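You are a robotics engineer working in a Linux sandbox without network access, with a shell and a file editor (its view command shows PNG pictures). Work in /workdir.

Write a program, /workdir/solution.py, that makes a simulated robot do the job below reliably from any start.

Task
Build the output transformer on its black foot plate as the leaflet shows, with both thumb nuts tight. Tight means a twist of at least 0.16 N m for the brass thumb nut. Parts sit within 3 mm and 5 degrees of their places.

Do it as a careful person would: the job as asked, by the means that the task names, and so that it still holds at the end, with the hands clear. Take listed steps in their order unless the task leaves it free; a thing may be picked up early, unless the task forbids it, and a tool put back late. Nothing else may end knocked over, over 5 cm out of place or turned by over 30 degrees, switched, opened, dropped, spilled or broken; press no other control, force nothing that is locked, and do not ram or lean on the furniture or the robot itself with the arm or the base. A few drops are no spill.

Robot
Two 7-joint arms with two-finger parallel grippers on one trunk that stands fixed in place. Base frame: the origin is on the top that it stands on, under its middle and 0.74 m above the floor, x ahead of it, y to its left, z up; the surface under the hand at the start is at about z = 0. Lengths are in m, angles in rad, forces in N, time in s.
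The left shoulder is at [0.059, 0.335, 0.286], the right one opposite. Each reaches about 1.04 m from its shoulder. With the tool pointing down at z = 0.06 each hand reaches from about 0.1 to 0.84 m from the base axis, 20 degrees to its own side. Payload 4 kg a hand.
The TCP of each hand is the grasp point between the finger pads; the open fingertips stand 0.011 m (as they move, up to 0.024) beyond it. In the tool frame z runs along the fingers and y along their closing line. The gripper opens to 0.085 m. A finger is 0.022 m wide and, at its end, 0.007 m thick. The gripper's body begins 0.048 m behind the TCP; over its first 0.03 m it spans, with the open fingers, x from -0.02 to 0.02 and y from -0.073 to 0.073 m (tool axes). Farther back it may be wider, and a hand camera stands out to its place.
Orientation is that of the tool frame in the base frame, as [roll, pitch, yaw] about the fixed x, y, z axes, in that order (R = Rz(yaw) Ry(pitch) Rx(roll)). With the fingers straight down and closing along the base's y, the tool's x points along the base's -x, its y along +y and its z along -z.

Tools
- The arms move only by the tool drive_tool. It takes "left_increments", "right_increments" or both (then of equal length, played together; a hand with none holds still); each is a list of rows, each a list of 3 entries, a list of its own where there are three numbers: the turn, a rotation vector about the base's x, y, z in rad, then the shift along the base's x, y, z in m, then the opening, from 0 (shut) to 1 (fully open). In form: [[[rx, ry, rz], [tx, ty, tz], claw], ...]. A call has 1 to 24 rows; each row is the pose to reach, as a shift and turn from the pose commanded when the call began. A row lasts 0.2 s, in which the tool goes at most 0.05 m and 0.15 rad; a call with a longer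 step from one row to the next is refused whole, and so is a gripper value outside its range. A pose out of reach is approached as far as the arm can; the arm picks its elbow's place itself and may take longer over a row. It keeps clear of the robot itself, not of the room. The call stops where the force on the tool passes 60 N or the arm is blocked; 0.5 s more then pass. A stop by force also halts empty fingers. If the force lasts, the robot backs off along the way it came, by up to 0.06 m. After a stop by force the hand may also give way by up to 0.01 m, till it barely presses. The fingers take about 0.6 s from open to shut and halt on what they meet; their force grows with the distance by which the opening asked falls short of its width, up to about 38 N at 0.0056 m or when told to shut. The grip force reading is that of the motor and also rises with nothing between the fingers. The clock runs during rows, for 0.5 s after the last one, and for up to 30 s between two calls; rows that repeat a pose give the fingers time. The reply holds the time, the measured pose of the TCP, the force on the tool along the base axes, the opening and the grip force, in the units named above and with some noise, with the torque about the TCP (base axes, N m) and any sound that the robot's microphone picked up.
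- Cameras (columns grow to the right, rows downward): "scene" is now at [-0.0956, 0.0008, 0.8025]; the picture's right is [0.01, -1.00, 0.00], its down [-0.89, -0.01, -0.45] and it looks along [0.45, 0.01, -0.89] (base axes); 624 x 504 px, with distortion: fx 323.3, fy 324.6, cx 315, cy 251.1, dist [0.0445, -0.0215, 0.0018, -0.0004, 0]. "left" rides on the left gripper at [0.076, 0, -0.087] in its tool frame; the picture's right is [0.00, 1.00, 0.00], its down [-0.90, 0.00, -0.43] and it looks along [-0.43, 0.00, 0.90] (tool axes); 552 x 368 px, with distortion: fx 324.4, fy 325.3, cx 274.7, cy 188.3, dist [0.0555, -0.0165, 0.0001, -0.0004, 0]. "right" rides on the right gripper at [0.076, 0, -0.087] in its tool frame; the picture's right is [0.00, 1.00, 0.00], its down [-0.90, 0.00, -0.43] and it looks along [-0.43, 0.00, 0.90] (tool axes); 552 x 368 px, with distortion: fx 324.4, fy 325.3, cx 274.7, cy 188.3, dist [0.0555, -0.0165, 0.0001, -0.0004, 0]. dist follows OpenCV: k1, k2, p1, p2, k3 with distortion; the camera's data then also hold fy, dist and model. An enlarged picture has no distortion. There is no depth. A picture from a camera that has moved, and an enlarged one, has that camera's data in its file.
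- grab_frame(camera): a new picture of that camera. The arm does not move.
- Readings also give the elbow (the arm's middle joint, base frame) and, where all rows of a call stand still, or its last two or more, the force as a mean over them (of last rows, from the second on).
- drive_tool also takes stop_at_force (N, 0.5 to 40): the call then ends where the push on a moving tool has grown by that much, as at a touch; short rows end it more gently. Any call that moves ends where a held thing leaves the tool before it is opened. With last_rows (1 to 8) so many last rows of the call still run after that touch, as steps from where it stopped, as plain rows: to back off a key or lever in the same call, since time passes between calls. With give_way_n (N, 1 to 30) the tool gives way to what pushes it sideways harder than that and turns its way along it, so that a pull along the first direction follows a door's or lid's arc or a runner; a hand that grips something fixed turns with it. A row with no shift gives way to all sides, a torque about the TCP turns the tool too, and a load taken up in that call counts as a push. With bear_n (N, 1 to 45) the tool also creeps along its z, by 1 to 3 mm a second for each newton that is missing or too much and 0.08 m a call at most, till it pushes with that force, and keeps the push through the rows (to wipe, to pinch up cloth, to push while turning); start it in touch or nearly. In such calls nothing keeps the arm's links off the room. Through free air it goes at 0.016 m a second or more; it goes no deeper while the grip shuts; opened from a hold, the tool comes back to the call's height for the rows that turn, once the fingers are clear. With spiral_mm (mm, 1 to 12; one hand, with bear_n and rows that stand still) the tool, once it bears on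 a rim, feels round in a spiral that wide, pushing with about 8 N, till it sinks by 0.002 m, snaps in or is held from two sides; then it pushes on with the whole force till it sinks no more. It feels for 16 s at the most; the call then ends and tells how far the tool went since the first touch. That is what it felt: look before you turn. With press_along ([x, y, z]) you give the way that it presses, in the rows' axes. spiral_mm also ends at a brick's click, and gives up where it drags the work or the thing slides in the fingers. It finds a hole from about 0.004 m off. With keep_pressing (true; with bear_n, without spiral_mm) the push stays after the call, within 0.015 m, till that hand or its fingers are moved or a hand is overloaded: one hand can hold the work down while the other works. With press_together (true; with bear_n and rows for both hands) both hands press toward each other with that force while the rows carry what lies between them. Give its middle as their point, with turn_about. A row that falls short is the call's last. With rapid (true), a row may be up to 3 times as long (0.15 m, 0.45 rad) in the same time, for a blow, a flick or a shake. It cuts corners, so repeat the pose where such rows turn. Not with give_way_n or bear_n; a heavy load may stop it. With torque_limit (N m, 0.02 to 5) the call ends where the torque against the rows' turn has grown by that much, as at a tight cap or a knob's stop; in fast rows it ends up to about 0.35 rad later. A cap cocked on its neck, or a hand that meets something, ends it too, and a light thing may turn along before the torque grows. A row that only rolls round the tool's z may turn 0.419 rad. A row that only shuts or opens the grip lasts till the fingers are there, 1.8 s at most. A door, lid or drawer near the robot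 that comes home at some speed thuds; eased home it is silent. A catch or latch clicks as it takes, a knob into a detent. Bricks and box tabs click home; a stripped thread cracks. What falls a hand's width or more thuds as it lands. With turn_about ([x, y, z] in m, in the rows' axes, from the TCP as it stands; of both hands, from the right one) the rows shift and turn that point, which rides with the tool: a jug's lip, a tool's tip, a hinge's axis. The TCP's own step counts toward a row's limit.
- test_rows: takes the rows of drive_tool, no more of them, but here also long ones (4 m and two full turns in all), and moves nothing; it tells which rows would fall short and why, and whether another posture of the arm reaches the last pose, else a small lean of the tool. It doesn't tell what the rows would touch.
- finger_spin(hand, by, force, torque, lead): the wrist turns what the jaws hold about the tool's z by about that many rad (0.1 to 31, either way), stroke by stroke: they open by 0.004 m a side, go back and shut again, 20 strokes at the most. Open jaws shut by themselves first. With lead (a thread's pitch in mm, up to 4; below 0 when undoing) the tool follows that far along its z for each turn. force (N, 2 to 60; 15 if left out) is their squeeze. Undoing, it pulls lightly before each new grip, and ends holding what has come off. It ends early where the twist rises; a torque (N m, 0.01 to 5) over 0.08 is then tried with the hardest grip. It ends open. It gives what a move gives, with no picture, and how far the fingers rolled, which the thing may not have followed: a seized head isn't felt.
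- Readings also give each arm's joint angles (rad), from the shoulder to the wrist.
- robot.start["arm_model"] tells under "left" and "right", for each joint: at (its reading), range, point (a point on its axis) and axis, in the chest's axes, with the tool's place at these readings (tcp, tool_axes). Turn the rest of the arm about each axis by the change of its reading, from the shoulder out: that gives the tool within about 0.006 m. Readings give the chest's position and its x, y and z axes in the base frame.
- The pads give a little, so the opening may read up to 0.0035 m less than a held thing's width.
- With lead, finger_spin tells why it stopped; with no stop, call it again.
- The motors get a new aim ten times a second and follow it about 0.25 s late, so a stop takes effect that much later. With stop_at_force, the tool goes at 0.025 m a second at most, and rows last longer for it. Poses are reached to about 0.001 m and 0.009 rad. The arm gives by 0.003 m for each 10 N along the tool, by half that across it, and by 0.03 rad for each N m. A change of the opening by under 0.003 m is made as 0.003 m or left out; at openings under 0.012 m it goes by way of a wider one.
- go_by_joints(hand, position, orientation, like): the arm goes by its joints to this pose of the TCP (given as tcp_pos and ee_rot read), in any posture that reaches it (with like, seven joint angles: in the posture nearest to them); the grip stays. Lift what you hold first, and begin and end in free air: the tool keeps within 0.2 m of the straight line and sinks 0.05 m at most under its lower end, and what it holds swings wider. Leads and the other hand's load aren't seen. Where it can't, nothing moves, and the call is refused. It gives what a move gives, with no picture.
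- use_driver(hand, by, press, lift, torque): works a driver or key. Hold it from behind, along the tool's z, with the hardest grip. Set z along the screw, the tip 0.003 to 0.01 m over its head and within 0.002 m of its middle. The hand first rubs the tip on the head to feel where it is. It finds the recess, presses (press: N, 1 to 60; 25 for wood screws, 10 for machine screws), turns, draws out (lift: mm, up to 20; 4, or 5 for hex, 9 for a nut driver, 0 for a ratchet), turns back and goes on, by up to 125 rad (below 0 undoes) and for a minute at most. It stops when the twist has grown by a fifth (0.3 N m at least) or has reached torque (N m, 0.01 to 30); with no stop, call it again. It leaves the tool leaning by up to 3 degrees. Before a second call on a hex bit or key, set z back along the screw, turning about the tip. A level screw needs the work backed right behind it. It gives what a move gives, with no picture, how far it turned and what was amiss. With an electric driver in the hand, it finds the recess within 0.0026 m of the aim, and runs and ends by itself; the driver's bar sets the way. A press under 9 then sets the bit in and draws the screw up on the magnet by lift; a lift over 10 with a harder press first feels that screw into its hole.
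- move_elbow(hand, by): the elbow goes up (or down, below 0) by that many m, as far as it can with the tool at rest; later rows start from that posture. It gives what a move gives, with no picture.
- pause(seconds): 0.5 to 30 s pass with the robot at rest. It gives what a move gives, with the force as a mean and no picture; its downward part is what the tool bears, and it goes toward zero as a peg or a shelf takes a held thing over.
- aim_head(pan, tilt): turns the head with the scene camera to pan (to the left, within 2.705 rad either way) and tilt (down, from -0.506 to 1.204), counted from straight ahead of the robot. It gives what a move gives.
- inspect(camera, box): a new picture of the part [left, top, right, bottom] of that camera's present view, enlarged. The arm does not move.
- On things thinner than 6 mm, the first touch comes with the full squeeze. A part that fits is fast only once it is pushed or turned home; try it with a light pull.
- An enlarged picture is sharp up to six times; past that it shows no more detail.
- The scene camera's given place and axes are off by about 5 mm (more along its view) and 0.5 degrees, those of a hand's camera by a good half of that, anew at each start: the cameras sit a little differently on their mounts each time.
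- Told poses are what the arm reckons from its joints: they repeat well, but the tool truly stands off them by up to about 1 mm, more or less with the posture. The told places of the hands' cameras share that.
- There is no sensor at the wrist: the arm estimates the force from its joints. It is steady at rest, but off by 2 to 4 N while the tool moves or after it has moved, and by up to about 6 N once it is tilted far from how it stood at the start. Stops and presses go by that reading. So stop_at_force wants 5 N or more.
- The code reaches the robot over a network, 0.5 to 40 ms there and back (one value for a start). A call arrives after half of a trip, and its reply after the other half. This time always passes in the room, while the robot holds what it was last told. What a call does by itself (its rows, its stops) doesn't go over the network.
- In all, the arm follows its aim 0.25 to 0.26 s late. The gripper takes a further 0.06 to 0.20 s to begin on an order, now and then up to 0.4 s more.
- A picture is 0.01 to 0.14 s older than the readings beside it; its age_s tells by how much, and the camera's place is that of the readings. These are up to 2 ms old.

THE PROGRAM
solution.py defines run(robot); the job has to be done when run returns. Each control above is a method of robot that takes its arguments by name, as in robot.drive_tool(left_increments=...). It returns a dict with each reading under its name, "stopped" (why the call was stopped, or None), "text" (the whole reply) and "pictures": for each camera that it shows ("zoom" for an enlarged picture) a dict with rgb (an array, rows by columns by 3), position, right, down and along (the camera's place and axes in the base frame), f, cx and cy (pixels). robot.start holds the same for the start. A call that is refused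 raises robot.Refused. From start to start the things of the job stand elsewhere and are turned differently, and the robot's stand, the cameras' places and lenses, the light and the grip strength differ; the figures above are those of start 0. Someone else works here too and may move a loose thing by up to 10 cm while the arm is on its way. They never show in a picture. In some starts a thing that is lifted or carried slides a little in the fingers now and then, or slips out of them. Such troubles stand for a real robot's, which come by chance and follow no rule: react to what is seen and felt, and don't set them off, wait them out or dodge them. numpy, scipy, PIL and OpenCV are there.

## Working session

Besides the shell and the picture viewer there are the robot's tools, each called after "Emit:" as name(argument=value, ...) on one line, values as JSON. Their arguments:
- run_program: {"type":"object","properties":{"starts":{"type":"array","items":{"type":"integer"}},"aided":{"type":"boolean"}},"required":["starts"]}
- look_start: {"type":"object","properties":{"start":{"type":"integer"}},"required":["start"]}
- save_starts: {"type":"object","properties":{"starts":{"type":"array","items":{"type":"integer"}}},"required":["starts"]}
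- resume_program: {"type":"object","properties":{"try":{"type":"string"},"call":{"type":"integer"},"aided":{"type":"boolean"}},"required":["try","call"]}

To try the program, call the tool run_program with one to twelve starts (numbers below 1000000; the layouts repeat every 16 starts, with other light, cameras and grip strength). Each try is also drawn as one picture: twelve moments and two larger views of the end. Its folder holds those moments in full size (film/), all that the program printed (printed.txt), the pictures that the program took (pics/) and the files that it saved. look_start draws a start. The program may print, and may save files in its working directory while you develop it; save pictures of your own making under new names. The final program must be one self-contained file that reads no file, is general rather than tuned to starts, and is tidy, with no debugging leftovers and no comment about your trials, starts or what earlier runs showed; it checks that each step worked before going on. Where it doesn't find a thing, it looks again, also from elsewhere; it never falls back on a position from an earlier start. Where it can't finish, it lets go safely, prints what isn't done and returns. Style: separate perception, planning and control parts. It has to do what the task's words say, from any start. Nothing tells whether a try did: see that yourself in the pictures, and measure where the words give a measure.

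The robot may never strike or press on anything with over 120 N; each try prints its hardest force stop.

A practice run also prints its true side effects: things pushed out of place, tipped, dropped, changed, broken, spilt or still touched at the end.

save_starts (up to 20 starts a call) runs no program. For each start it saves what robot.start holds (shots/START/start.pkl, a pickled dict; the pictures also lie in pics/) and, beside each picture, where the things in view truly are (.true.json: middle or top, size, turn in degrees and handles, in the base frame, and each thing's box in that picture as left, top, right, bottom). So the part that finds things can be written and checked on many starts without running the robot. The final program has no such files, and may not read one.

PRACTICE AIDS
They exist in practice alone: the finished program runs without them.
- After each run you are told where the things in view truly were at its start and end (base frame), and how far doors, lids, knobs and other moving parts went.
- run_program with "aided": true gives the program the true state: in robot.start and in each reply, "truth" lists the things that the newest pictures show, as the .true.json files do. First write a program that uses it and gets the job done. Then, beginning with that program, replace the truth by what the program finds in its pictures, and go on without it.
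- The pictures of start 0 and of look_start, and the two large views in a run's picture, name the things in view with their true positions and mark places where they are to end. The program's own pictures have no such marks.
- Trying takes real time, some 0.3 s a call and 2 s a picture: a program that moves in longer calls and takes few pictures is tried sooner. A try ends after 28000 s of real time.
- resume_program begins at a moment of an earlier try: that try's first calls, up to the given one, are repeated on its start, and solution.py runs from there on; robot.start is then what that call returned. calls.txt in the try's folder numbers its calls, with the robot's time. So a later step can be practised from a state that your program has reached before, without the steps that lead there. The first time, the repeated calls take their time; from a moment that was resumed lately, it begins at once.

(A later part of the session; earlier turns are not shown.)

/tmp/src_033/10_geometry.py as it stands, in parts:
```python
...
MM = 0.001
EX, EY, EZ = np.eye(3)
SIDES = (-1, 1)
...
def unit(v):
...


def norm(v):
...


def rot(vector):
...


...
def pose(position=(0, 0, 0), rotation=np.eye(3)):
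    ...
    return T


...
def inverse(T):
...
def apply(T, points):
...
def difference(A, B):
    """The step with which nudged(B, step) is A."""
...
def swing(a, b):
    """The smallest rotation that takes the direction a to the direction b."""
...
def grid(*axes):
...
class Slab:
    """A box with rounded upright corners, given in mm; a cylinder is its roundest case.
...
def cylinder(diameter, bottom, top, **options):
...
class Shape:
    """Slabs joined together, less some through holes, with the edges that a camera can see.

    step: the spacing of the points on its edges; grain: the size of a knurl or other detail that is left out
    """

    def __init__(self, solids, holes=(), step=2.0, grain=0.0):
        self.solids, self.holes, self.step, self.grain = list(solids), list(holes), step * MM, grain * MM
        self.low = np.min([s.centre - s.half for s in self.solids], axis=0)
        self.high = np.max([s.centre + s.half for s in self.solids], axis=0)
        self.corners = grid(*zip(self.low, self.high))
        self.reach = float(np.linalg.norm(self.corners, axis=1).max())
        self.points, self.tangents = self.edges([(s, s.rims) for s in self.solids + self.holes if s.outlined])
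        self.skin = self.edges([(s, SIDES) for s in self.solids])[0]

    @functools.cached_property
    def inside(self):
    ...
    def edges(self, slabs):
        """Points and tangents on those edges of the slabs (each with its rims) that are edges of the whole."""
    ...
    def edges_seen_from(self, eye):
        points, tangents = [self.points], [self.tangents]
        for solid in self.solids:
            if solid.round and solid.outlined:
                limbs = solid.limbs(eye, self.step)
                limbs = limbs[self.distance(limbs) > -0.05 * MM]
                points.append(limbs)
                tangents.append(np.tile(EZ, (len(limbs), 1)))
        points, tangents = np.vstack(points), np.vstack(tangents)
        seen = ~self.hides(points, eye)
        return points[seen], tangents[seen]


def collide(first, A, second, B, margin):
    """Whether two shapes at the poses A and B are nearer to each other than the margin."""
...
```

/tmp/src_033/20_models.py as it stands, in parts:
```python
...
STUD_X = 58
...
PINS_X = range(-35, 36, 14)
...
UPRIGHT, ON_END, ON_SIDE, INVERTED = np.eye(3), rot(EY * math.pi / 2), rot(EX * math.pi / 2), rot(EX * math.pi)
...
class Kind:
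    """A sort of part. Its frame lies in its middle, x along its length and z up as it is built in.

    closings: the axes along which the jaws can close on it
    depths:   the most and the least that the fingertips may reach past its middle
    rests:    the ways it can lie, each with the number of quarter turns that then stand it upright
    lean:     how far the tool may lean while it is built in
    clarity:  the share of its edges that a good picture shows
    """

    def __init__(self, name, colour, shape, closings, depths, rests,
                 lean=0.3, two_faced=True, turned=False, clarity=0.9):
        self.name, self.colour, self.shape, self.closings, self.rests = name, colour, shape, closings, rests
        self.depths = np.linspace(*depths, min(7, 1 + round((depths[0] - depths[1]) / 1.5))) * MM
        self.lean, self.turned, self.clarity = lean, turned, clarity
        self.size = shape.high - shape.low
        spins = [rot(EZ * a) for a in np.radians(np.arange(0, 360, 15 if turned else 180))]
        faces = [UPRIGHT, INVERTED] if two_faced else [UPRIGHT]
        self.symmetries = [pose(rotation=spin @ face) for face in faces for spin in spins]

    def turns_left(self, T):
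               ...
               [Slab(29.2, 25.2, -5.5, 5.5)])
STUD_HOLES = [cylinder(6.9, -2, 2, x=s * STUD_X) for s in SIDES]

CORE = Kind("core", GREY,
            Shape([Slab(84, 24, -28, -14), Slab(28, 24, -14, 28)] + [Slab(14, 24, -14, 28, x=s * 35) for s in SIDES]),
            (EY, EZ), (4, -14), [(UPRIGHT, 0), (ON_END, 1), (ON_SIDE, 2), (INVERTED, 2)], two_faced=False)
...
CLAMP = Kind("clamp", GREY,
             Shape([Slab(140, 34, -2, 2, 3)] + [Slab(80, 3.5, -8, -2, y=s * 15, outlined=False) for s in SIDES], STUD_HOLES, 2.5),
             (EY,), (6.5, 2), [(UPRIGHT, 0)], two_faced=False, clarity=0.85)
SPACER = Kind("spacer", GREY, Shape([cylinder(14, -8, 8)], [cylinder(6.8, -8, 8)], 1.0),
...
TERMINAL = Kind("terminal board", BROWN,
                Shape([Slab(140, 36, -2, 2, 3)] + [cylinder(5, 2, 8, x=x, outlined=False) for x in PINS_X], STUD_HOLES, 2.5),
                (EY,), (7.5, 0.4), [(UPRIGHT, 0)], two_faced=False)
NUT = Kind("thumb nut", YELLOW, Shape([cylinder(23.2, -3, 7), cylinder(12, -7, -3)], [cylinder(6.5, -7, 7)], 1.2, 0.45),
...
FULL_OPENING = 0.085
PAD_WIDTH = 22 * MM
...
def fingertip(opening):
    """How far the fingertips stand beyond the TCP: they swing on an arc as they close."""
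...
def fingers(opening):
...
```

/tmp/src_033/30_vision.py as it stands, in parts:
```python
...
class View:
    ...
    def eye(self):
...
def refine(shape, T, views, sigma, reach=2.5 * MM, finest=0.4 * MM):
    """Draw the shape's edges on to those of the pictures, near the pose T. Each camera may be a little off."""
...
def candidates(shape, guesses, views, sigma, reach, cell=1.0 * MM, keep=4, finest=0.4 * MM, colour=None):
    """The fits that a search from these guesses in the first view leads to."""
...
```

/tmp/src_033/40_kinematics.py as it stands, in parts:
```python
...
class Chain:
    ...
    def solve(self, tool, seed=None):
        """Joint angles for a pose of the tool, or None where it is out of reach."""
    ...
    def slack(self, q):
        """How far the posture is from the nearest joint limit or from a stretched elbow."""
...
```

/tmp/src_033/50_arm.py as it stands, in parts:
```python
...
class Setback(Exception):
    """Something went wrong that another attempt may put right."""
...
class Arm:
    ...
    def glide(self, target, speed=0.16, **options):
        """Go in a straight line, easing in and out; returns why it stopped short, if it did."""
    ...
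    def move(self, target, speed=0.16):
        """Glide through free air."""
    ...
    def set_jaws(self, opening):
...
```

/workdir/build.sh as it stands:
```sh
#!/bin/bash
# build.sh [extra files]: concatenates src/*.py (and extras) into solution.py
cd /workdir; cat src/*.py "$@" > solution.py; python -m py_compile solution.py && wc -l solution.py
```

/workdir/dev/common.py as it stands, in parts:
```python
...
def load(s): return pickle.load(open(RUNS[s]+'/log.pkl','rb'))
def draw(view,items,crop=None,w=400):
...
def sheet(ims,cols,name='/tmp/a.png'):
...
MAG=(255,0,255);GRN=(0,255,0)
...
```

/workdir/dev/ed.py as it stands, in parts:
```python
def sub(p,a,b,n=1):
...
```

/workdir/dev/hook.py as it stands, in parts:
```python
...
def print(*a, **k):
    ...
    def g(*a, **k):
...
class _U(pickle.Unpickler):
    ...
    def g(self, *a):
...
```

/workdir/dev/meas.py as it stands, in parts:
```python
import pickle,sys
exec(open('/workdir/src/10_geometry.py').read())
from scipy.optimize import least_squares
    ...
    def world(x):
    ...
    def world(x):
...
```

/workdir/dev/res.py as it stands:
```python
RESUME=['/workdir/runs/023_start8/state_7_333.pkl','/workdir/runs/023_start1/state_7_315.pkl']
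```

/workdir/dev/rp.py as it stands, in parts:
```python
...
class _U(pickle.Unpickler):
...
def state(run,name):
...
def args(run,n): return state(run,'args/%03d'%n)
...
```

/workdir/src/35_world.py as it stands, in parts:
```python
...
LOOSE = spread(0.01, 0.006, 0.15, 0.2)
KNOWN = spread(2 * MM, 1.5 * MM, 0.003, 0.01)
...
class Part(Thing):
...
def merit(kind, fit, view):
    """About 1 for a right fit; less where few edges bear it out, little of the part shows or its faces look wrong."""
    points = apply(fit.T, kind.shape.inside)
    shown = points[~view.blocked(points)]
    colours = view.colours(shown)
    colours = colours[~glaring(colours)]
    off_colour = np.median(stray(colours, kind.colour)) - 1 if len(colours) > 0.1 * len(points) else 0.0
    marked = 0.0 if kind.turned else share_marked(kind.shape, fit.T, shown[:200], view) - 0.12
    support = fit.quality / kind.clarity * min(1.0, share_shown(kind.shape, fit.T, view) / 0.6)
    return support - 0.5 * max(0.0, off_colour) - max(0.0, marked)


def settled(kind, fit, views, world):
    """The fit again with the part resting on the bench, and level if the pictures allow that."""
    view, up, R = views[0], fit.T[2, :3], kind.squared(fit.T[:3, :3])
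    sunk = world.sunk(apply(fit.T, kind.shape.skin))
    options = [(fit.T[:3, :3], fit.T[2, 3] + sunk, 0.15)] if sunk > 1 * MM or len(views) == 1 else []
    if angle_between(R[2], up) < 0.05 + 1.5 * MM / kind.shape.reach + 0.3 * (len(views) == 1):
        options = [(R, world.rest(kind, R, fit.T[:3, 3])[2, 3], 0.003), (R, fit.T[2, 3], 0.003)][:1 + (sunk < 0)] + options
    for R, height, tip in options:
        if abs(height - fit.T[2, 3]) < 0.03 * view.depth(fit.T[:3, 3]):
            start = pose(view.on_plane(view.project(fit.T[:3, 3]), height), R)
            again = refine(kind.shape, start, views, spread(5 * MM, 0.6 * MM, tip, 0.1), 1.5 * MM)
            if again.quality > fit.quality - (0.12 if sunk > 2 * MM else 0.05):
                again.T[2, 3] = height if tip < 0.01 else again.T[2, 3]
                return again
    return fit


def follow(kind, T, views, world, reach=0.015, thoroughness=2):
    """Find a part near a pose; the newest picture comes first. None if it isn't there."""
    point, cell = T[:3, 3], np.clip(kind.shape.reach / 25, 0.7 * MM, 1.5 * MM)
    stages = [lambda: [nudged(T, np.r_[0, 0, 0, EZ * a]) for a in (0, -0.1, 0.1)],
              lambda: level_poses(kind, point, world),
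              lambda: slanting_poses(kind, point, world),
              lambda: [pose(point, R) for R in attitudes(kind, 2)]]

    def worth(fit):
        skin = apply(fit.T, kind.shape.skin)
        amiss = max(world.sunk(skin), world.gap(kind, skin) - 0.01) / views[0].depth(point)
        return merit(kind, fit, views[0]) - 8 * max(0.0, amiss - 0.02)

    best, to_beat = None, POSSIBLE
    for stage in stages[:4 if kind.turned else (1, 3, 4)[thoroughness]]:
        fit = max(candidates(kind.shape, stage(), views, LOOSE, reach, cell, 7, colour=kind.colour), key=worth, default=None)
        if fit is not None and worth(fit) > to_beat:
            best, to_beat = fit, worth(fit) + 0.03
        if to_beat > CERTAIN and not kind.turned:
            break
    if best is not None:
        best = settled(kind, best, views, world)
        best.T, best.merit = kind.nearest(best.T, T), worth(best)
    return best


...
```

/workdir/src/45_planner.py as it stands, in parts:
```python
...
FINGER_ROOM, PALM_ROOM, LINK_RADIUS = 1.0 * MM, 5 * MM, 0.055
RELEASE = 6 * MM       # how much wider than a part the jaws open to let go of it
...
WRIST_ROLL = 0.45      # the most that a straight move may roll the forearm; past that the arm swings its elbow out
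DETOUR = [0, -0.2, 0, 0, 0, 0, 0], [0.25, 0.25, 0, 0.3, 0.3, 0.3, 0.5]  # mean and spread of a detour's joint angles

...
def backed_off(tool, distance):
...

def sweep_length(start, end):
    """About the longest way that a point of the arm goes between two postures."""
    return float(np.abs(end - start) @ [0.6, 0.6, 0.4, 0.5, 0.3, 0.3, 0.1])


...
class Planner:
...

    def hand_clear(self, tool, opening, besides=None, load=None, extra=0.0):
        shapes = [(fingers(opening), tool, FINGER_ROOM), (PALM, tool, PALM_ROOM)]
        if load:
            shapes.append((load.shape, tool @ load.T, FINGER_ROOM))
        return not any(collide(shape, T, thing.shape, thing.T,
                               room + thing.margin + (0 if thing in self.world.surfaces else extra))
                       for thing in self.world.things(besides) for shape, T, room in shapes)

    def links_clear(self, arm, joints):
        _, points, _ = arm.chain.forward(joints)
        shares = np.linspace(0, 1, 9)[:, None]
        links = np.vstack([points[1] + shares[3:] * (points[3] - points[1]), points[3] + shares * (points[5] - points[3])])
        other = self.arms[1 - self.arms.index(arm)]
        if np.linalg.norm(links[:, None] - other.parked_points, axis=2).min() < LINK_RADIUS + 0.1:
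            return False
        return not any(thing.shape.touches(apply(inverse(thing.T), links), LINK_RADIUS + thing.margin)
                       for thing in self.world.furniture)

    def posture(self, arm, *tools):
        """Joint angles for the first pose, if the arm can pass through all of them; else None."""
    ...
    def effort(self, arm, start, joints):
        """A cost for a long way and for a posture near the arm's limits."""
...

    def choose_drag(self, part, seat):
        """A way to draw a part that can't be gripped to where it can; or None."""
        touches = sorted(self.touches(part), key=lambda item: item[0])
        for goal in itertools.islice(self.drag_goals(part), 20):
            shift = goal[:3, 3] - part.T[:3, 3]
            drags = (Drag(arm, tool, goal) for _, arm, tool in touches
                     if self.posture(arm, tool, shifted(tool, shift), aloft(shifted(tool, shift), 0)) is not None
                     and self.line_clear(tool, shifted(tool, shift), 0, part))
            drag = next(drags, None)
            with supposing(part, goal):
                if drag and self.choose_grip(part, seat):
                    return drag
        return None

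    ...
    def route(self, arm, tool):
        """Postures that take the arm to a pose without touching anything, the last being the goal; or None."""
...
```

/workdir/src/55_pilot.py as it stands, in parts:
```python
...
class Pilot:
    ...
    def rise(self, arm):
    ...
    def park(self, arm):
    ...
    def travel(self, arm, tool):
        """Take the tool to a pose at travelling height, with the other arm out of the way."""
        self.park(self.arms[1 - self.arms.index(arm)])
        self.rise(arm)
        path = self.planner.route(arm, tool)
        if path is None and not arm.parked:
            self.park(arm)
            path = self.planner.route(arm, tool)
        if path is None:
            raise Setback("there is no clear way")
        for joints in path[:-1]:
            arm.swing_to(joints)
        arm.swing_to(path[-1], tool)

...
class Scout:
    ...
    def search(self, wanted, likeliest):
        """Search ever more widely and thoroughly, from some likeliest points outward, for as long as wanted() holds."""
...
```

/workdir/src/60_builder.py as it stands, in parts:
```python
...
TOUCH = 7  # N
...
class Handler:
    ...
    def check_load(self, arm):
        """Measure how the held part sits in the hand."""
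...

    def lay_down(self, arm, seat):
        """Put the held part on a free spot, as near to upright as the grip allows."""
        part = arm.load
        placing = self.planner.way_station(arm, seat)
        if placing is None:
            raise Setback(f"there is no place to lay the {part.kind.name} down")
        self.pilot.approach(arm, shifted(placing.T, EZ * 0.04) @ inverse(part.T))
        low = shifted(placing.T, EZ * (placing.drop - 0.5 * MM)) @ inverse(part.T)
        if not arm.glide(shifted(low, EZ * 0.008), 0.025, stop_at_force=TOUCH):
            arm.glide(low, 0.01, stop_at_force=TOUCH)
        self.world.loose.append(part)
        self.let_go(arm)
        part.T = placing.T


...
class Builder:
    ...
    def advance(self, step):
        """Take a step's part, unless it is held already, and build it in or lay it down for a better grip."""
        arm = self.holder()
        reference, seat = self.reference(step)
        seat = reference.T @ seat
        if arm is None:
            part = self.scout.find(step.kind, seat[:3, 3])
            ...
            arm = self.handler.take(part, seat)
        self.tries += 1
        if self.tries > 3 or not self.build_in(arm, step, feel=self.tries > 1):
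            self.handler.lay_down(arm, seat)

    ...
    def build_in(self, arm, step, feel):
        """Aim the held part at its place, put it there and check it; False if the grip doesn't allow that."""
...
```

```bash
cd /workdir && python - <<'E'
exec(open('dev/ed.py').read())
sub('20_models.py','''    clarity:  the share of its edges that a good picture shows
    """

    def __init__(self, name, colour, shape, closings, depths, rests,
                 lean=0.3, two_faced=True, turned=False, clarity=0.9):''','''    clarity:  the share of its edges that a good picture shows
    marks:    of a plate, what tells one of its faces from the other
    """

    def __init__(self, name, colour, shape, closings, depths, rests,
                 lean=0.3, two_faced=True, turned=False, clarity=0.9, marks=None):''')
sub('20_models.py','self.lean, self.turned, self.clarity = lean, turned, clarity','self.lean, self.turned, self.clarity, self.marks = lean, turned, clarity, marks')
sub('20_models.py','''STUD_HOLES = [cylinder(6.9, -2, 2, x=s * STUD_X) for s in SIDES]
''','''STUD_HOLES = [cylinder(6.9, -2, 2, x=s * STUD_X) for s in SIDES]
INNER_LIPS = Shape([Slab(80, 33.5, -8, -2, outlined=False)], [Slab(90, 26.5, -8, -2, rims=(-1,))])
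PIN_HEADS = Shape([cylinder(4.2, 7.6, 8, x=x, rims=(1,)) for x in PINS_X], step=1.5)
''')
sub('20_models.py','two_faced=False, clarity=0.85)','two_faced=False, clarity=0.85, marks=INNER_LIPS)')
sub('20_models.py','(EY,), (7.5, 0.4), [(UPRIGHT, 0)], two_faced=False)','(EY,), (7.5, 0.4), [(UPRIGHT, 0)], two_faced=False, marks=PIN_HEADS)')
sub('35_world.py','''def settled(kind''','''def faced(kind, fit, believed, view):
    """The fit of a plate with its lips or pins on the side that the picture shows; in doubt, as was believed."""
    if kind.marks is not None:
        away, toward = sorted((fit.T, fit.T @ pose(rotation=INVERTED)),
                              key=lambda T: apply(inverse(T), view.eye)[2] * kind.marks.high[2])
        shown = refine(kind.marks, toward, [view], KNOWN, 1.5 * MM).quality
        fit.T = toward if shown > (0.3 if toward[:3, 2] @ believed[:3, 2] > 0 else 0.6) else away
    return fit


def settled(kind''')
sub('35_world.py','''        fit = max(candidates(kind.shape, stage(), views, LOOSE, reach, cell, 7, colour=kind.colour), key=worth, default=None)
''','''        fits = candidates(kind.shape, stage(), views, LOOSE, reach, cell, 7, colour=kind.colour)
        fit = max((faced(kind, fit, T, views[0]) for fit in fits), key=worth, default=None)
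''')
E
cat > /tmp/t4.py <<'E'
exec(open('/workdir/dev/rp.py').read())
import re
if len(sys.argv)>1:
    sh=Shape([Slab(140, 34, -2, 2, 3)] + [Slab(80, 3.5, -8, -2, y=s * 15, rims=(-1,)) for s in SIDES], STUD_HOLES, 2.5)
    CLAMP.shape.__dict__.clear(); CLAMP.shape.__dict__.update(sh.__dict__)
inv=lambda kn,run,n:(kn=='clamp' and (run=='034_start3' and n>=162 or run=='034_start11' and n>=170)) or (kn!='clamp' and (run=='034_start5' and n>=276 or run=='034_start12' and n>=255))
res=collections.defaultdict(list)
for d in sorted(glob.glob('/workdir/runs/03[234]_*')):
    run=os.path.basename(d); step=-1
    for l in open(d+'/log.txt'):
        m=re.search(r'STEP (\d+)',l)
        if m: step=int(m[1])
        m=re.search(r'(follow|find_in_hand) #(\d+) q',l)
        if m and step in ((8,) if len(sys.argv)>1 else (8,11)):
            n=int(m[2]); name,a,k,r=_U(open(d+'/args/%03d.pkl'%n,'rb')).load()
            if a[0] not in (CLAMP,TERMINAL): continue
            I=inv(a[0].name,run,n)
            if name=='find_in_hand' and (I or n%3): continue
            if I and n%2: continue
            if name=='follow':
                for p in a[3].loose+a[3].built: pass
            f=globals()[name](*a,**k)
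            res[a[0].name,I,name].append((r.quality,f.quality,f.merit or 0,f.T[2,2],*difference(f.T,r.T)[:3]*1e3) if f else (r.quality,0,0,0,0,0,0))
            if I and a[0] is CLAMP: print(run,n,len(a[2]),np.array(res[a[0].name,I,name][-1]),f and f.T[2,3].round(4))
for k,v in res.items():
    print(k,len(v)); print(np.percentile(v,[0,5,50,95,100],axis=0).T[[0,1,2,3,6]].ravel())
E
(python /tmp/t4.py > /tmp/o1.txt 2>&1 &  python /tmp/t4.py lips > /tmp/o2.txt 2>&1; wait); paste <(grep ^034 /tmp/o1.txt | cut -c1-80) <(grep ^034 /tmp/o2.txt | cut -c18-80) | head -40; grep -v ^034 /tmp/o1.txt /tmp/o2.txt | cut -c8-
```

```text
034_start11 178 1 [ 0.68  0.92  1.08 -0.99  1.03 -0.32 -5.03] 0.0117	 [ 0.68  0.91  1.07 -0.99  1.06 -0.33 -5.22] 0.0116
034_start3 162 1 [ 0.77  0.77  0.91 -0.99  0.    0.    0.  ] 0.0147	[ 0.77  0.79  0.93 -0.99  0.45  0.08 -0.73] 0.0139
034_start3 164 1 [ 0.62  0.62  0.72 -0.93  0.    0.    0.  ] 0.0146	[ 0.62  0.55  0.65 -0.9  -0.86  1.04  5.06] 0.0197
034_start3 166 1 [ 0.49  0.74  0.87 -1.   -0.32 -0.04 -6.  ] 0.011	[ 0.49  0.82  0.96 -1.   -0.31 -0.04 -6.  ] 0.011
034_start3 168 1 [ 0.91  0.94  1.11 -1.   -0.04 -0.52 -6.  ] 0.011	[ 0.91  0.95  1.12 -1.    0.04 -0.56 -6.  ] 0.011
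034_start3 170 1 [ 0.66  0.88  1.03 -1.   -0.13  0.08 -6.  ] 0.011	[ 0.66  0.81  0.96 -1.   -0.01  0.07 -6.  ] 0.011
034_start3 172 1 [ 0.42  0.55  0.64 -1.   -1.59 -1.55 -6.  ] 0.011	[ 0.42  0.82  0.96 -1.   -0.45 -1.43 -6.  ] 0.011
034_start3 178 1 [ 0.59  0.72  0.85 -1.   -1.17  2.32 -6.45] 0.011	[ 0.59  0.8   0.94 -1.   -1.17  2.32 -6.45] 0.011
034_start3 180 1 [ 0.84  0.9   1.06 -1.    0.07 -0.42 -6.  ] 0.011	[ 0.84  0.94  1.11 -1.    0.02 -0.41 -6.  ] 0.011
034_start3 182 1 [ 0.48  0.5   0.59 -1.   -1.21 -2.94 -6.75] 0.011	[ 0.48  0.81  0.95 -1.   -0.48 -2.87 -6.75] 0.011
034_start3 188 1 [ 0.66  0.6   0.7  -1.   -0.23  0.19  0.82] 0.011	[ 0.66  0.83  0.98 -1.   -0.69  0.12  0.82] 0.011
034_start3 190 1 [ 0.85  0.92  1.09 -1.    0.05 -0.4  -6.  ] 0.011	[ 0.85  0.95  1.12 -1.    0.02 -0.4  -6.  ] 0.011
034_start3 192 1 [ 0.54  0.55  0.65 -1.   -1.65 -1.48 -6.06] 0.011	[ 0.54  0.8   0.94 -1.   -0.51 -1.41 -6.06] 0.011
034_start3 198 1 [ 0.53  0.7   0.82 -1.   -1.29  2.09 -6.53] 0.011	[ 0.53  0.79  0.93 -1.   -1.28  2.1  -6.53] 0.011
034_start3 200 1 [ 0.82  0.91  1.07 -1.    0.05 -0.41 -6.  ] 0.011	[ 0.82  0.94  1.11 -1.    0.01 -0.4  -6.  ] 0.011
034_start3 208 1 [0.48 0.48 0.56 1.   0.   0.   0.  ] 0.017	[ 0.48  0.53  0.63 -1.   -3.12  3.88 -6.  ] 0.011
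034_start3 210 1 [ 0.87  0.93  1.1  -1.    0.07 -0.43 -6.  ] 0.011	[ 0.87  0.94  1.11 -1.    0.02 -0.43 -6.  ] 0.011
034_start3 212 1 [ 0.44  0.55  0.65 -1.   -1.71 -2.01 -6.  ] 0.011	[ 0.44  0.81  0.95 -1.   -0.54 -1.92 -6.  ] 0.011
034_start3 220 1 [ 0.95  0.92  1.09 -1.    0.02 -0.08  0.33] 0.011	[ 0.95  0.94  1.11 -1.   -0.01 -0.08  0.33] 0.011
034_start3 222 1 [ 0.54  0.58  0.68 -1.   -1.69 -1.58 -6.32] 0.011	[ 0.54  0.78  0.92 -1.   -0.55 -1.48 -6.32] 0.011
034_start3 228 1 [0.54 0.54 0.59 1.   0.   0.   0.  ] 0.0109	[ 0.54  0.82  0.96 -1.    1.22  0.18  0.08] 0.011
034_start3 230 1 [ 0.83  0.91  1.07 -1.    0.05 -0.39 -6.  ] 0.011	[ 0.83  0.94  1.11 -1.    0.02 -0.39 -6.  ] 0.011
034_start3 232 1 [ 0.41  0.72  0.84 -1.   -0.55 -1.96 -6.  ] 0.011	[ 0.41  0.8   0.94 -1.   -0.53 -2.   -6.  ] 0.011
034_start3 238 1 [ 0.52  0.55  0.65 -1.   -1.13 -1.11 -6.  ] 0.011	[ 0.52  0.8   0.94 -1.   -0.13 -1.01 -6.  ] 0.011
034_start3 240 1 [ 0.95  0.93  1.1  -1.   -0.   -0.09 -0.07] 0.011	[ 0.95  0.96  1.12 -1.   -0.05 -0.09 -0.07] 0.011
034_start3 242 1 [ 0.43  0.53  0.62 -1.   -1.32 -1.9  -6.  ] 0.011	[ 0.43  0.82  0.97 -1.   -0.53 -1.85 -6.  ] 0.011
034_start3 248 1 [ 0.47  0.73  0.86 -1.   -2.75  1.29 -6.  ] 0.011	[ 0.47  0.8   0.95 -1.   -2.75  1.3  -6.  ] 0.011
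034_start3 250 1 [ 0.85  0.92  1.08 -1.    0.06 -0.41 -6.  ] 0.011	[ 0.85  0.94  1.11 -1.    0.02 -0.4  -6.  ] 0.011
034_start3 252 1 [ 0.42  0.52  0.62 -1.   -1.5  -2.26 -6.  ] 0.011	[ 0.42  0.81  0.95 -1.   -0.53 -2.17 -6.  ] 0.011
034_start3 258 1 [ 0.45  0.52  0.61 -1.   -1.37 -0.52 -6.  ] 0.011	[ 0.45  0.56  0.65 -1.   -0.71  0.74 -6.  ] 0.011
034_start3 260 1 [ 0.95  0.92  1.09 -1.   -0.01 -0.07 -0.07] 0.011	[ 0.95  0.94  1.11 -1.   -0.05 -0.07 -0.07] 0.011
034_start3 262 1 [ 0.52  0.68  0.8  -1.   -0.67 -1.68 -6.31] 0.011	[ 0.52  0.78  0.91 -1.   -0.66 -1.72 -6.31] 0.011
034_start3 268 1 [ 0.5   0.55  0.65 -1.   -3.78  1.09 -6.  ] 0.011	[ 0.5   0.49  0.58 -1.   -2.9   2.4  -6.  ] 0.011
034_start3 270 1 [ 0.94  0.91  1.07 -1.    0.02 -0.1   0.24] 0.011	[ 0.94  0.95  1.12 -1.   -0.03 -0.11  0.24] 0.011
034_start3 272 1 [ 0.57  0.55  0.64 -1.   -1.57 -2.11 -6.62] 0.011	[ 0.57  0.81  0.95 -1.   -0.53 -2.03 -6.62] 0.011
.txt:('clamp', False, 'follow') 98
.txt:[0.72 0.78 0.88 0.97 0.98 0.72 0.78 0.88 0.97 0.98 0.85 0.92 1.03 1.14 1.15 0.84 0.98 1.   1.   1.   0.   0.   0.   0.   0.  ]
.txt:('clamp', False, 'find_in_hand') 37
.txt:[ 0.77  0.8   0.89  0.95  0.96  0.77  0.8   0.89  0.95  0.96  0.    0.    0.    0.    0.   -1.   -1.   -1.   -0.99 -0.97  0.    0.    0.    0.    0.  ]
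.txt:('terminal board', False, 'follow') 83
.txt:[0.73 0.77 0.86 0.95 0.96 0.73 0.77 0.86 0.95 0.96 0.55 0.66 0.95 1.05 1.07 0.96 1.   1.   1.   1.   0.   0.   0.   0.   0.  ]
.txt:('terminal board', False, 'find_in_hand') 36
.txt:[ 0.74  0.75  0.85  0.9   0.93  0.74  0.75  0.85  0.9   0.93  0.    0.    0.    0.    0.   -1.   -1.   -1.   -1.   -1.    0.    0.    0.    0.    0.  ]
.txt:('clamp', True, 'follow') 35
.txt:[ 0.41  0.42  0.57  0.95  0.95  0.48  0.52  0.72  0.93  0.94  0.56  0.59  0.84  1.1   1.11 -1.   -1.   -1.   -0.35  1.   -6.75 -6.56 -6.    0.27  0.82]
.txt:('terminal board', True, 'follow') 12
.txt:[ 0.76  0.8   0.89  0.94  0.95  0.76  0.81  0.89  0.94  0.95  0.58  0.63  0.86  0.99  1.   -1.   -1.   -1.   -1.   -1.    0.    0.    0.41  6.    6.  ]
.txt:('clamp', False, 'follow') 98
.txt:[ 0.72  0.78  0.88  0.97  0.98  0.64  0.76  0.87  0.97  0.98  0.76  0.89  1.03  1.14  1.15  0.84  0.98  1.    1.    1.   -3.87 -2.29  0.    0.05  1.6 ]
.txt:('clamp', False, 'find_in_hand') 37
.txt:[ 0.77  0.8   0.89  0.95  0.96  0.77  0.8   0.89  0.95  0.96  0.    0.    0.    0.    0.   -1.   -1.   -1.   -0.99 -0.97  0.    0.    0.    0.    0.  ]
.txt:('clamp', True, 'follow') 35
.txt:[ 0.41  0.42  0.57  0.95  0.95  0.49  0.55  0.81  0.95  0.96  0.58  0.64  0.96  1.12  1.12 -1.   -1.   -1.   -0.99 -0.9  -6.75 -6.56 -6.    0.48  5.06]
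```

```bash
cd /workdir && sed -i 's|            if I and a\[0\] is CLAMP: print|            if not I and f and abs(f.T[2,3]-r.T[2,3])>.0005: print|; s|if I and n%2: continue|if I: continue|' /tmp/t4.py && python /tmp/t4.py lips
```

```text
032_start18 160 1 [ 0.85  0.87  1.02  0.99  0.68  0.4  -3.64] 0.0213
032_start24 169 1 [0.83 0.8  0.94 1.   0.23 0.1  1.6 ] 0.025
032_start27 158 1 [ 0.81  0.85  1.    0.99  1.    0.61 -3.87] 0.0211
032_start28 164 1 [ 0.87  0.91  1.07  1.   -0.29  0.03 -1.43] 0.0239
032_start29 172 1 [ 0.86  0.92  1.08  1.    0.34  0.17 -1.74] 0.0232
032_start31 149 1 [ 0.88  0.92  1.09  1.    0.43  0.28 -1.95] 0.0234
033_start19 168 1 [ 0.88  0.92  1.08  1.   -0.31 -0.14 -1.44] 0.0234
033_start20 154 1 [ 0.88  0.91  1.07  0.99  0.5   0.21 -2.1 ] 0.0229
033_start21 164 1 [ 0.83  0.89  1.04  0.99  0.34  0.16 -1.35] 0.0232
033_start22 151 2 [ 0.85  0.86  1.02  1.   -0.02 -0.03  0.63] 0.0255
033_start23 195 1 [ 0.81  0.88  1.03  0.99  0.4   0.19 -1.74] 0.0232
033_start26 177 1 [ 0.77  0.76  0.9   0.99  0.83 -2.7  -3.38] 0.0216
033_start30 155 1 [ 0.85  0.93  1.09  1.   -0.36 -0.17 -1.9 ] 0.0232
034_start0 195 1 [ 0.83  0.88  1.04  0.99 -0.39 -0.16 -0.56] 0.0226
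034_start0 209 1 [ 0.85  0.92  1.08  0.98  0.23  0.14 -0.7 ] 0.0229
034_start12 171 1 [ 0.92  0.89  1.04  0.99  0.62  0.34 -3.36] 0.0213
034_start13 179 1 [ 0.84  0.84  0.98  0.99  0.63  0.49 -3.66] 0.0212
034_start13 188 1 [ 0.75  0.66  0.78  1.   -0.14 -0.08 -0.58] 0.017
034_start2 213 1 [ 0.83  0.89  1.05  0.99  0.54  0.31 -2.05] 0.023
034_start3 154 1 [0.86 0.81 0.95 1.   0.37 0.11 0.84] 0.0249
('clamp', False, 'follow') 98
[ 0.72  0.78  0.88  0.97  0.98  0.64  0.76  0.87  0.97  0.98  0.76  0.89  1.03  1.14  1.15  0.84  0.98  1.    1.    1.   -3.87 -2.29  0.    0.05  1.6 ]
('clamp', False, 'find_in_hand') 37
[ 0.77  0.8   0.89  0.95  0.96  0.77  0.8   0.89  0.95  0.96  0.    0.    0.    0.    0.   -1.   -1.   -1.   -0.99 -0.97  0.    0.    0.    0.    0.  ]
```

```bash
cd /workdir && cat > /tmp/t5.py <<'E'
exec(open('/workdir/dev/rp.py').read())
V=[]
for n in (166,168,170,172,178,180):
    name,a,k,r=args('034_start3',n); V.append(a[2][0])
T=follow(CLAMP,*args('034_start3',168)[1][1:]).T
def mk(yo=16.75,yi=13.25,d=8,L=80): return Shape([Slab(140, 34, -2, 2, 3)] + [Slab(L, yo-yi, -d, -2, y=s * (yo+yi)/2, rims=(-1,)) for s in SIDES], STUD_HOLES, 2.5)
T=refine(mk(),T,V,KNOWN).T
for kw in ({},dict(yo=17),dict(yo=16.4),dict(yo=16),dict(yi=13.6),dict(yi=12.9),dict(d=7),dict(d=7.5),dict(d=8.5),dict(d=9),dict(L=79),dict(L=81)):
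    f=refine(mk(**kw),T,V,KNOWN,1*MM); print(kw,round(f.quality,3),f.T[:3,3]*1e3)
ims=[draw(v,[(mk(),T,MAG)],.6) for v in V[:4]]
for run,n in (('032_start18',160),('032_start27',158),('033_start26',177),('034_start13',188)):
    name,a,k,r=args(run,n); ims.append(draw(a[2][0],[(mk(),r.T,MAG)],.7))
sheet(ims,4)
E
python /tmp/t5.py
```

```text
{} 0.846 [373.94  51.09  10.52]
{'yo': 17} 0.812 [373.93  51.08  10.45]
{'yo': 16.4} 0.824 [373.94  51.09  10.78]
{'yo': 16} 0.677 [373.92  51.08  10.66]
{'yi': 13.6} 0.706 [373.91  51.08  10.51]
{'yi': 12.9} 0.821 [373.95  51.09  10.78]
{'d': 7} 0.842 [373.88  51.1   10.67]
{'d': 7.5} 0.844 [373.91  51.09  10.59]
{'d': 8.5} 0.844 [373.96  51.08  10.45]
{'d': 9} 0.838 [373.98  51.08  10.4 ]
{'L': 79} 0.847 [373.94  51.1   10.51]
{'L': 81} 0.835 [373.94  51.09  10.52]
```

View /tmp/a.png

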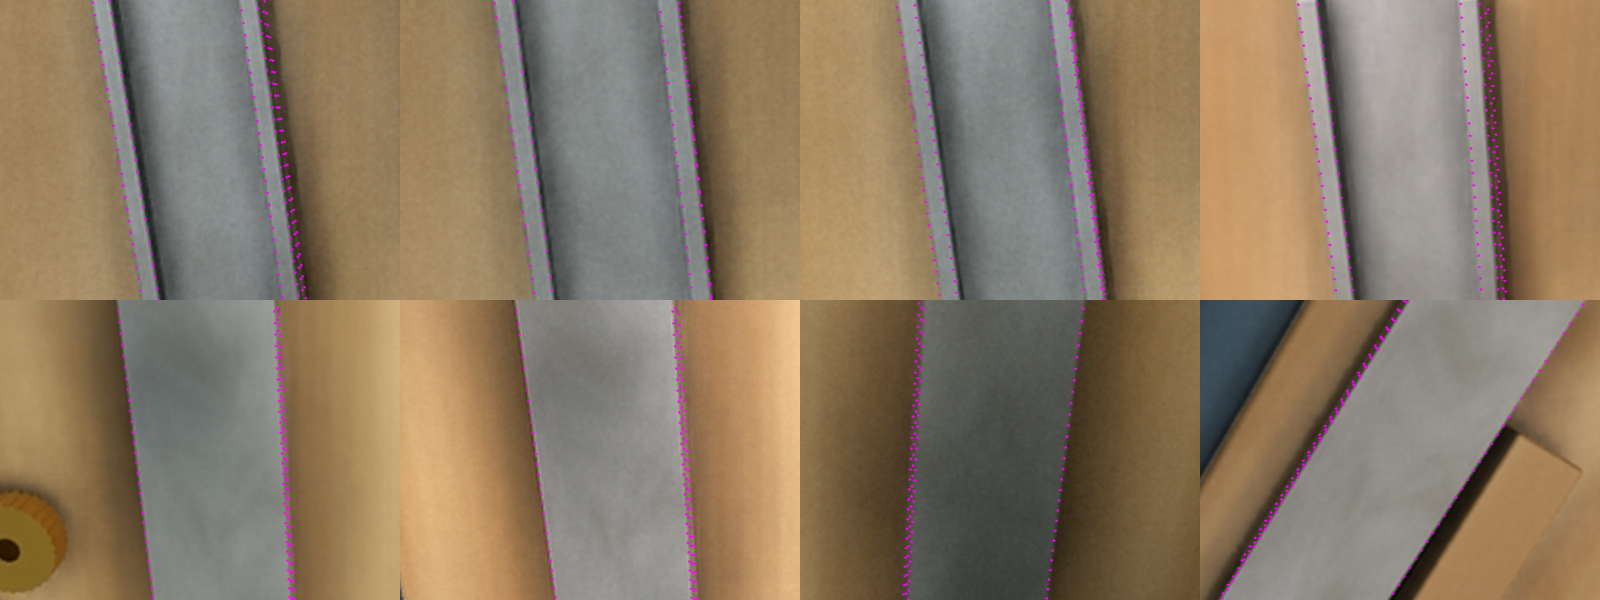

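```bash
cd /workdir && python - <<'E'
exec(open('dev/ed.py').read())
sub('10_geometry.py','''    step: the spacing of the points on its edges; grain: the size of a knurl or other detail that is left out
    """

    def __init__(self, solids, holes=(), step=2.0, grain=0.0):
        self.solids, self.holes, self.step, self.grain = list(solids), list(holes), step * MM, grain * MM
''','''    step: the spacing of the points on its edges; grain: the size of a knurl or other detail that is left out;
    ribs: further slabs, whose edges show only from below
    """

    def __init__(self, solids, holes=(), step=2.0, grain=0.0, ribs=()):
        self.solids, self.holes, self.step, self.grain = [*solids, *ribs], list(holes), step * MM, grain * MM
''')
sub('10_geometry.py','''        self.points, self.tangents = self.edges([(s, s.rims) for s in self.solids + self.holes if s.outlined])
''','''        self.from_above = self.edges([(s, s.rims) for s in [*solids, *holes] if s.outlined])
        self.from_below = self.edges([(s, s.rims) for s in [*solids, *holes, *ribs] if s.outlined])
''')
sub('10_geometry.py','''        points, tangents = [self.points], [self.tangents]
''','''        points, tangents = ([column] for column in (self.from_above if eye[2] > 0 else self.from_below))
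''')
sub('20_models.py','''Shape([Slab(140, 34, -2, 2, 3)] + [Slab(80, 3.5, -8, -2, y=s * 15, outlined=False) for s in SIDES], STUD_HOLES, 2.5),''',
'''Shape([Slab(140, 34, -2, 2, 3)], STUD_HOLES, 2.5, ribs=[Slab(80, 3.5, -8, -2, y=s * 15, rims=(-1,)) for s in SIDES]),''')
sub('35_world.py','marked = 0.0 if kind.turned else','marked = 0.0 if kind.turned or kind.marks else')
sub('35_world.py','if kind.marks is not None:','if kind.marks:')
E
grep -n "\.outlined\|\.points\b\|\.tangents" src/*.py
```

```text
src/10_geometry.py:109:        self.outlined, self.rims = outlined, rims
src/10_geometry.py:187:        self.from_above = self.edges([(s, s.rims) for s in [*solids, *holes] if s.outlined])
src/10_geometry.py:188:        self.from_below = self.edges([(s, s.rims) for s in [*solids, *holes, *ribs] if s.outlined])
src/10_geometry.py:243:            if solid.round and solid.outlined:
src/30_vision.py:65:            for solid in (solid for solid in shape.solids if solid.outlined):
src/40_kinematics.py:13:        self.points = apply(chest, model["point"])
src/40_kinematics.py:16:        self.shoulder = self.points[1]
src/40_kinematics.py:17:        self.upper_arm = norm(self.points[3] - self.points[1])
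src/40_kinematics.py:18:        self.forearm = norm(self.points[5] - self.points[3])
src/40_kinematics.py:19:        self.hand = norm(self.tool[:3, 3] - self.points[5])
src/40_kinematics.py:27:            points[i], axes[i] = R @ self.points[i] + p, R @ self.axes[i]
src/40_kinematics.py:29:            p = points[i] - R @ self.points[i]
```

```bash
cd /workdir && cat > /tmp/t6.py <<'E'
exec(open('/workdir/dev/rp.py').read())
b=state('034_start3','state_8_403'); pl=b.planner
print(pl.arms[0].chain.low,pl.arms[0].chain.high,pl.arms[0].chain.hand,pl.arms[0].chain.upper_arm,pl.arms[0].chain.forearm)
print([l.T[:3,3] for l in pl.world.leaflets])
for x in (.35,.4,.45,.5):
  for z in (.24,.3,.4):
    o=[]
    for arm,way in zip(pl.arms,(-EY,EY)):
        T=pose([x,0,z],np.column_stack([EZ,np.cross(way,EZ),way]))
        q=arm.chain.solve(backed_off(T,.1)); 
        o.append((q,pl.posture(arm,backed_off(T,.1),T) is not None,q is not None and round(arm.chain.slack(q),2),pl.hand_clear(T,.085,extra=.01)))
    print(x,z,*o[0],*o[1])
E
python /tmp/t6.py
```

```text
[-3.05 -2.2  -3.05  0.03 -3.05 -2.04 -3.05] [3.05 2.2  3.05 2.53 3.05 2.04 3.05] 0.3095002746364326 0.4208197990308897 0.31451508030545305
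[array([0.53, 0.21, 0.01]), array([0.48, 0.79, 0.01])]
0.35 0.24 [-0.27  0.88  0.    2.34  1.84 -1.55  0.07] True 0.16 True [-0.27  0.88  0.    2.34  1.84 -1.55  0.07] False 0.16 True
0.35 0.3 None False False True None False False True
0.35 0.4 [-0.27  0.37  0.    2.28 -1.33  1.7   2.67] True 0.22 True [-0.27  0.37  0.    2.28 -1.33  1.7   2.67] False 0.22 True
0.4 0.24 None False False True None False False True
0.4 0.3 [-0.23  0.71  0.    2.19 -1.34  1.63  2.91] True 0.05 True [-0.23  0.71  0.    2.19 -1.34  1.63  2.91] False 0.05 True
0.4 0.4 [-0.23  0.45  0.    2.13 -1.37  1.69  2.59] True 0.3 True [-0.23  0.44  0.    2.13 -1.37  1.69  2.59] False 0.3 True
0.45 0.24 [-0.2   0.9   0.    2.02 -1.37  1.61  2.93] True 0.02 True [-0.2   0.9   0.    2.02 -1.37  1.61  2.93] False 0.02 True
0.45 0.3 [-0.2   0.75  0.    2.03 -1.38  1.64  2.79] True 0.17 True [-0.2   0.75  0.    2.03 -1.38  1.64  2.79] False 0.17 True
0.45 0.4 [-0.2   0.52  0.    1.98 -1.41  1.69  2.51] True 0.3 True [-0.2   0.52  0.    1.98 -1.41  1.69  2.51] False 0.3 True
0.5 0.24 [-0.18  0.94  0.    1.85 -1.4   1.63  2.8 ] True 0.16 True [-0.18  0.94  0.    1.86 -1.4   1.63  2.8 ] False 0.16 True
0.5 0.3 [-0.18  0.8   0.    1.86 -1.41  1.65  2.67] True 0.28 True [-0.18  0.8   0.    1.86 -1.41  1.65  2.67] False 0.28 True
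0.5 0.4 [-0.18  0.6   0.    1.81 -1.44  1.69  2.42] True 0.3 True [-0.18  0.6   0.    1.81 -1.43  1.69  2.42] False 0.3 True
```

```bash
cd /workdir && python - <<'E'
exec(open('dev/ed.py').read())
sub('45_planner.py','''DETOUR = ''','''APART = 0.08           # how far behind their meeting two hands wait
DETOUR = ''')
sub('45_planner.py','''        other = self.arms[1 - self.arms.index(arm)]
        if np.linalg.norm(links[:, None] - other.parked_points, axis=2).min() < LINK_RADIUS + 0.1:''','''        if np.linalg.norm(links[:, None] - self.other(arm).parked_points, axis=2).min() < LINK_RADIUS + 0.1:''')
sub('45_planner.py','''    def hand_clear(self''','''    def other(self, arm):
        return self.arms[1 - self.arms.index(arm)]

    def hand_clear(self''')
sub('45_planner.py','''def sweep_length(''','''def opposite_grip(plate, tool, width):
    """The pose of a second tool that takes a held plate from its upper face, beside the fingers of the first."""
    held_at = apply(inverse(plate) @ tool, EZ * fingertip(width))[0]
    R = np.diag([1.0, -1.0, -1.0]) if plate[:3, 0] @ tool[:3, 0] > 0 else np.diag([-1.0, 1.0, -1.0])
    return plate @ pose([held_at - math.copysign(PAD_WIDTH + 8 * MM, held_at), 0, fingertip(width) - 8 * MM], R)


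def sweep_length(''')
sub('45_planner.py','''    def choose_drag(''','''    def meeting(self, giver):
        """A pose in which an arm holds its plate out, in free air, for the other hand to take; or None."""
        taker, load, options = self.other(giver), giver.load, []
        way = unit(taker.chain.shoulder - giver.chain.shoulder)
        for x, y, z, roll in grid((0.4, 0.5), (0, 0.06, 0.12), (0.28, 0.38), np.arange(8) * math.pi / 4):
            plate = pose([x, y, z], swing(EZ, way) @ rot(EZ * roll))
            giving = plate @ inverse(load.T)
            hands = (giver, giving, load), (taker, opposite_grip(plate, giving, giver.load_width), None)
            postures = [self.posture(arm, backed_off(tool, APART), tool) for arm, tool, _ in hands]
            if all(q is not None for q in postures) and all(
                    self.hand_clear(backed_off(tool, back), FULL_OPENING, load=held, extra=0.02)
                    for _, tool, held in hands for back in (0, APART)):
                options.append((sum(self.effort(arm, arm.joints, q) for arm, q in zip((giver, taker), postures)) + z, giving))
        return min(options, key=lambda item: item[0], default=(0, None))[1]

    def choose_drag(''')
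sub('55_pilot.py','''        self.park(self.arms[1 - self.arms.index(arm)])
        self.rise(arm)
        path''','''        self.park(self.planner.other(arm))
        self.rise(arm)
        self.take_route(arm, tool)

    def take_route(self, arm, tool):
        path''')
sub('60_builder.py','''    def lay_down(self''','''    def turn_over(self, giver):
        """Pass a plate that is held upside down to the other hand, which takes it from the opposite side."""
        taker, part, width = self.planner.other(giver), giver.load, giver.load_width
        giving = self.planner.meeting(giver)
        if giving is None:
            raise Setback(f"there is no room to turn the {part.kind.name} over")
        self.pilot.travel(giver, backed_off(giving, APART))
        self.pilot.take_route(taker, backed_off(opposite_grip(giving @ part.T, giving, width), APART))
        taker.set_jaws(width + 2 * RELEASE)
        try:
            giver.move(giving)
            self.check_load(giver)
            taking = opposite_grip(giver.tool @ part.T, giver.tool, width)
            taker.move(backed_off(taking, 0.03), 0.08)
            taker.glide(taking, 0.025, stop_at_force=TOUCH + 2)
            taker.set_jaws(0)
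            if not -4 * MM < taker.opening - width < 2 * MM:
                raise Setback(f"the {taker.side} hand hasn't got hold of the {part.kind.name}")
            part.T = inverse(taker.tool) @ giver.tool @ part.T
            giver.load, taker.load, taker.load_width = None, part, width
        finally:
            for arm in sorted((giver, taker), key=lambda arm: arm.load is part):
                if arm.load is None:
                    arm.set_jaws(FULL_OPENING)
                arm.glide(backed_off(arm.tool, APART), 0.08)
        self.check_load(taker)

    def lay_down(self''')
sub('60_builder.py','''        self.tries += 1
        if self.tries > 3 or not self.build_in(arm, step, feel=self.tries > 1):
''','''        if step.kind.marks and arm.load.T[2, 2] > 0:
            return self.handler.turn_over(arm)
        self.tries += 1
        if self.tries > 3 or not self.build_in(arm, step, feel=self.tries > 1):
''')
s=open('dev/hook.py').read()
open('dev/res.py','w').write("RESUME=[%s]\n"%', '.join(repr('/workdir/runs/'+p) for p in ('034_start3/state_8_403.pkl',)))
E
for r in 11 5 12; do grep -A3 -E "DROP (clamp|terminal)" runs/034_start$r/log.txt | grep -E "DROP|STEP"; done
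```

```text
 540.4 DROP clamp stack -30 -40
 541.1 STEP 8 clamp 418
1020.6 DROP terminal board stack -15 -20
1021.3 STEP 11 terminal board 682
 928.2 DROP terminal board here 40 10
 928.9 STEP 11 terminal board 644
```

```bash
cd /workdir && cat > /tmp/t6.py <<'E'
exec(open('/workdir/dev/rp.py').read())
for run,st in (('034_start3','state_8_403'),('034_start12','state_11_644'),('034_start5','state_11_682')):
  b=state(run,st); pl=b.planner; print(pl.world.board.T[:3,3])
  for arm in pl.arms:
    arm.load=Part(CLAMP,pose([.004,0,.0168],rot(EY*.1))); arm.load_width=.034
    t=time.time(); g=pl.meeting(arm); t1=time.time()-t
    k=opposite_grip(g@arm.load.T,g,.034); o=pl.other(arm)
    print(g[:3,3],g[:3,0],g[:3,2],k[:3,3],k[:3,0],k[:3,2],arm.chain.solve(g),o.chain.solve(k),len(pl.route(arm,backed_off(g,APART))),len(pl.route(o,backed_off(k,APART))),'%.1fs'%t1, (inverse(k)@g@arm.load.T)[:3,3]*1e3, collide(fingers(.034),g,fingers(.034),k,.004))
    arm.load=None
E
python /tmp/t6.py
echo "RESUME=['/workdir/runs/034_start3/state_8_403.pkl','/workdir/runs/034_start11/state_8_418.pkl','/workdir/runs/034_start5/state_11_682.pkl','/workdir/runs/034_start12/state_11_644.pkl']" > dev/res.py; ./build.sh dev/hook.py dev/res.py
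```

```text
[ 0.36  0.19 -0.  ]
[0.5  0.08 0.28] [-0.71 -0.1  -0.7 ] [ 0.08 -0.99  0.07] [0.48 0.04 0.26] [-0.71 -0.   -0.7 ] [-0.01  1.    0.  ] [-0.13  0.87  0.    1.95 -1.54  1.66 -1.12] [ 0.15  0.87  0.    1.93 -1.71  1.52 -1.13] 2 1 0.7s [-25.37  -0.    15.27] False
[0.5  0.04 0.28] [-0.7   0.1  -0.71] [0.06 1.   0.07] [0.48 0.08 0.26] [-0.7  -0.   -0.71] [ 0.01 -1.    0.  ] [ 0.15  0.87  0.    1.93 -1.8   1.57 -1.11] [-0.13  0.87  0.    1.94 -1.45  1.61 -1.11] 1 1 0.7s [-25.37   0.    15.27] False
[ 0.31  0.19 -0.  ]
[0.4  0.08 0.28] [ 1.  -0.1 -0. ] [-0.1 -1.   0. ] [0.43 0.04 0.28] [ 1.  0. -0.] [-0.  1. -0.] [-0.15  0.78  0.    2.12 -1.33  1.63  1.33] [ 0.17  0.78  0.    2.12 -1.74  1.53  1.33] 1 1 0.7s [-25.37  -0.    15.27] False
[0.4  0.04 0.28] [0.99 0.1  0.  ] [-0.1   0.99 -0.  ] [0.43 0.08 0.28] [1. 0. 0.] [ 0. -1. -0.] [ 0.17  0.78  0.    2.11 -1.64  1.55  1.32] [-0.15  0.78  0.    2.13 -1.43  1.61  1.34] 1 1 0.6s [-25.37   0.    15.27] False
[ 0.36 -0.01  0.  ]
[0.4  0.02 0.28] [ 0.99 -0.1   0.  ] [-0.1  -0.99 -0.  ] [ 0.43 -0.02  0.28] [ 1. -0.  0.] [ 0.  1. -0.] [ 0.01  0.78  0.    2.13 -1.48  1.59  1.34] [ 0.01  0.78  0.    2.14 -1.58  1.57  1.35] 1 1 0.9s [-25.37  -0.    15.27] False
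[ 0.4  -0.02  0.28] [ 1.   0.1 -0. ] [-0.1  1.   0. ] [0.43 0.02 0.28] [ 1. -0. -0.] [-0. -1. -0.] [ 0.01  0.78  0.    2.13 -1.48  1.59  1.34] [ 0.01  0.78  0.    2.14 -1.58  1.57  1.34] 2 1 0.9s [-25.37  -0.    15.27] False
2625 solution.py
```

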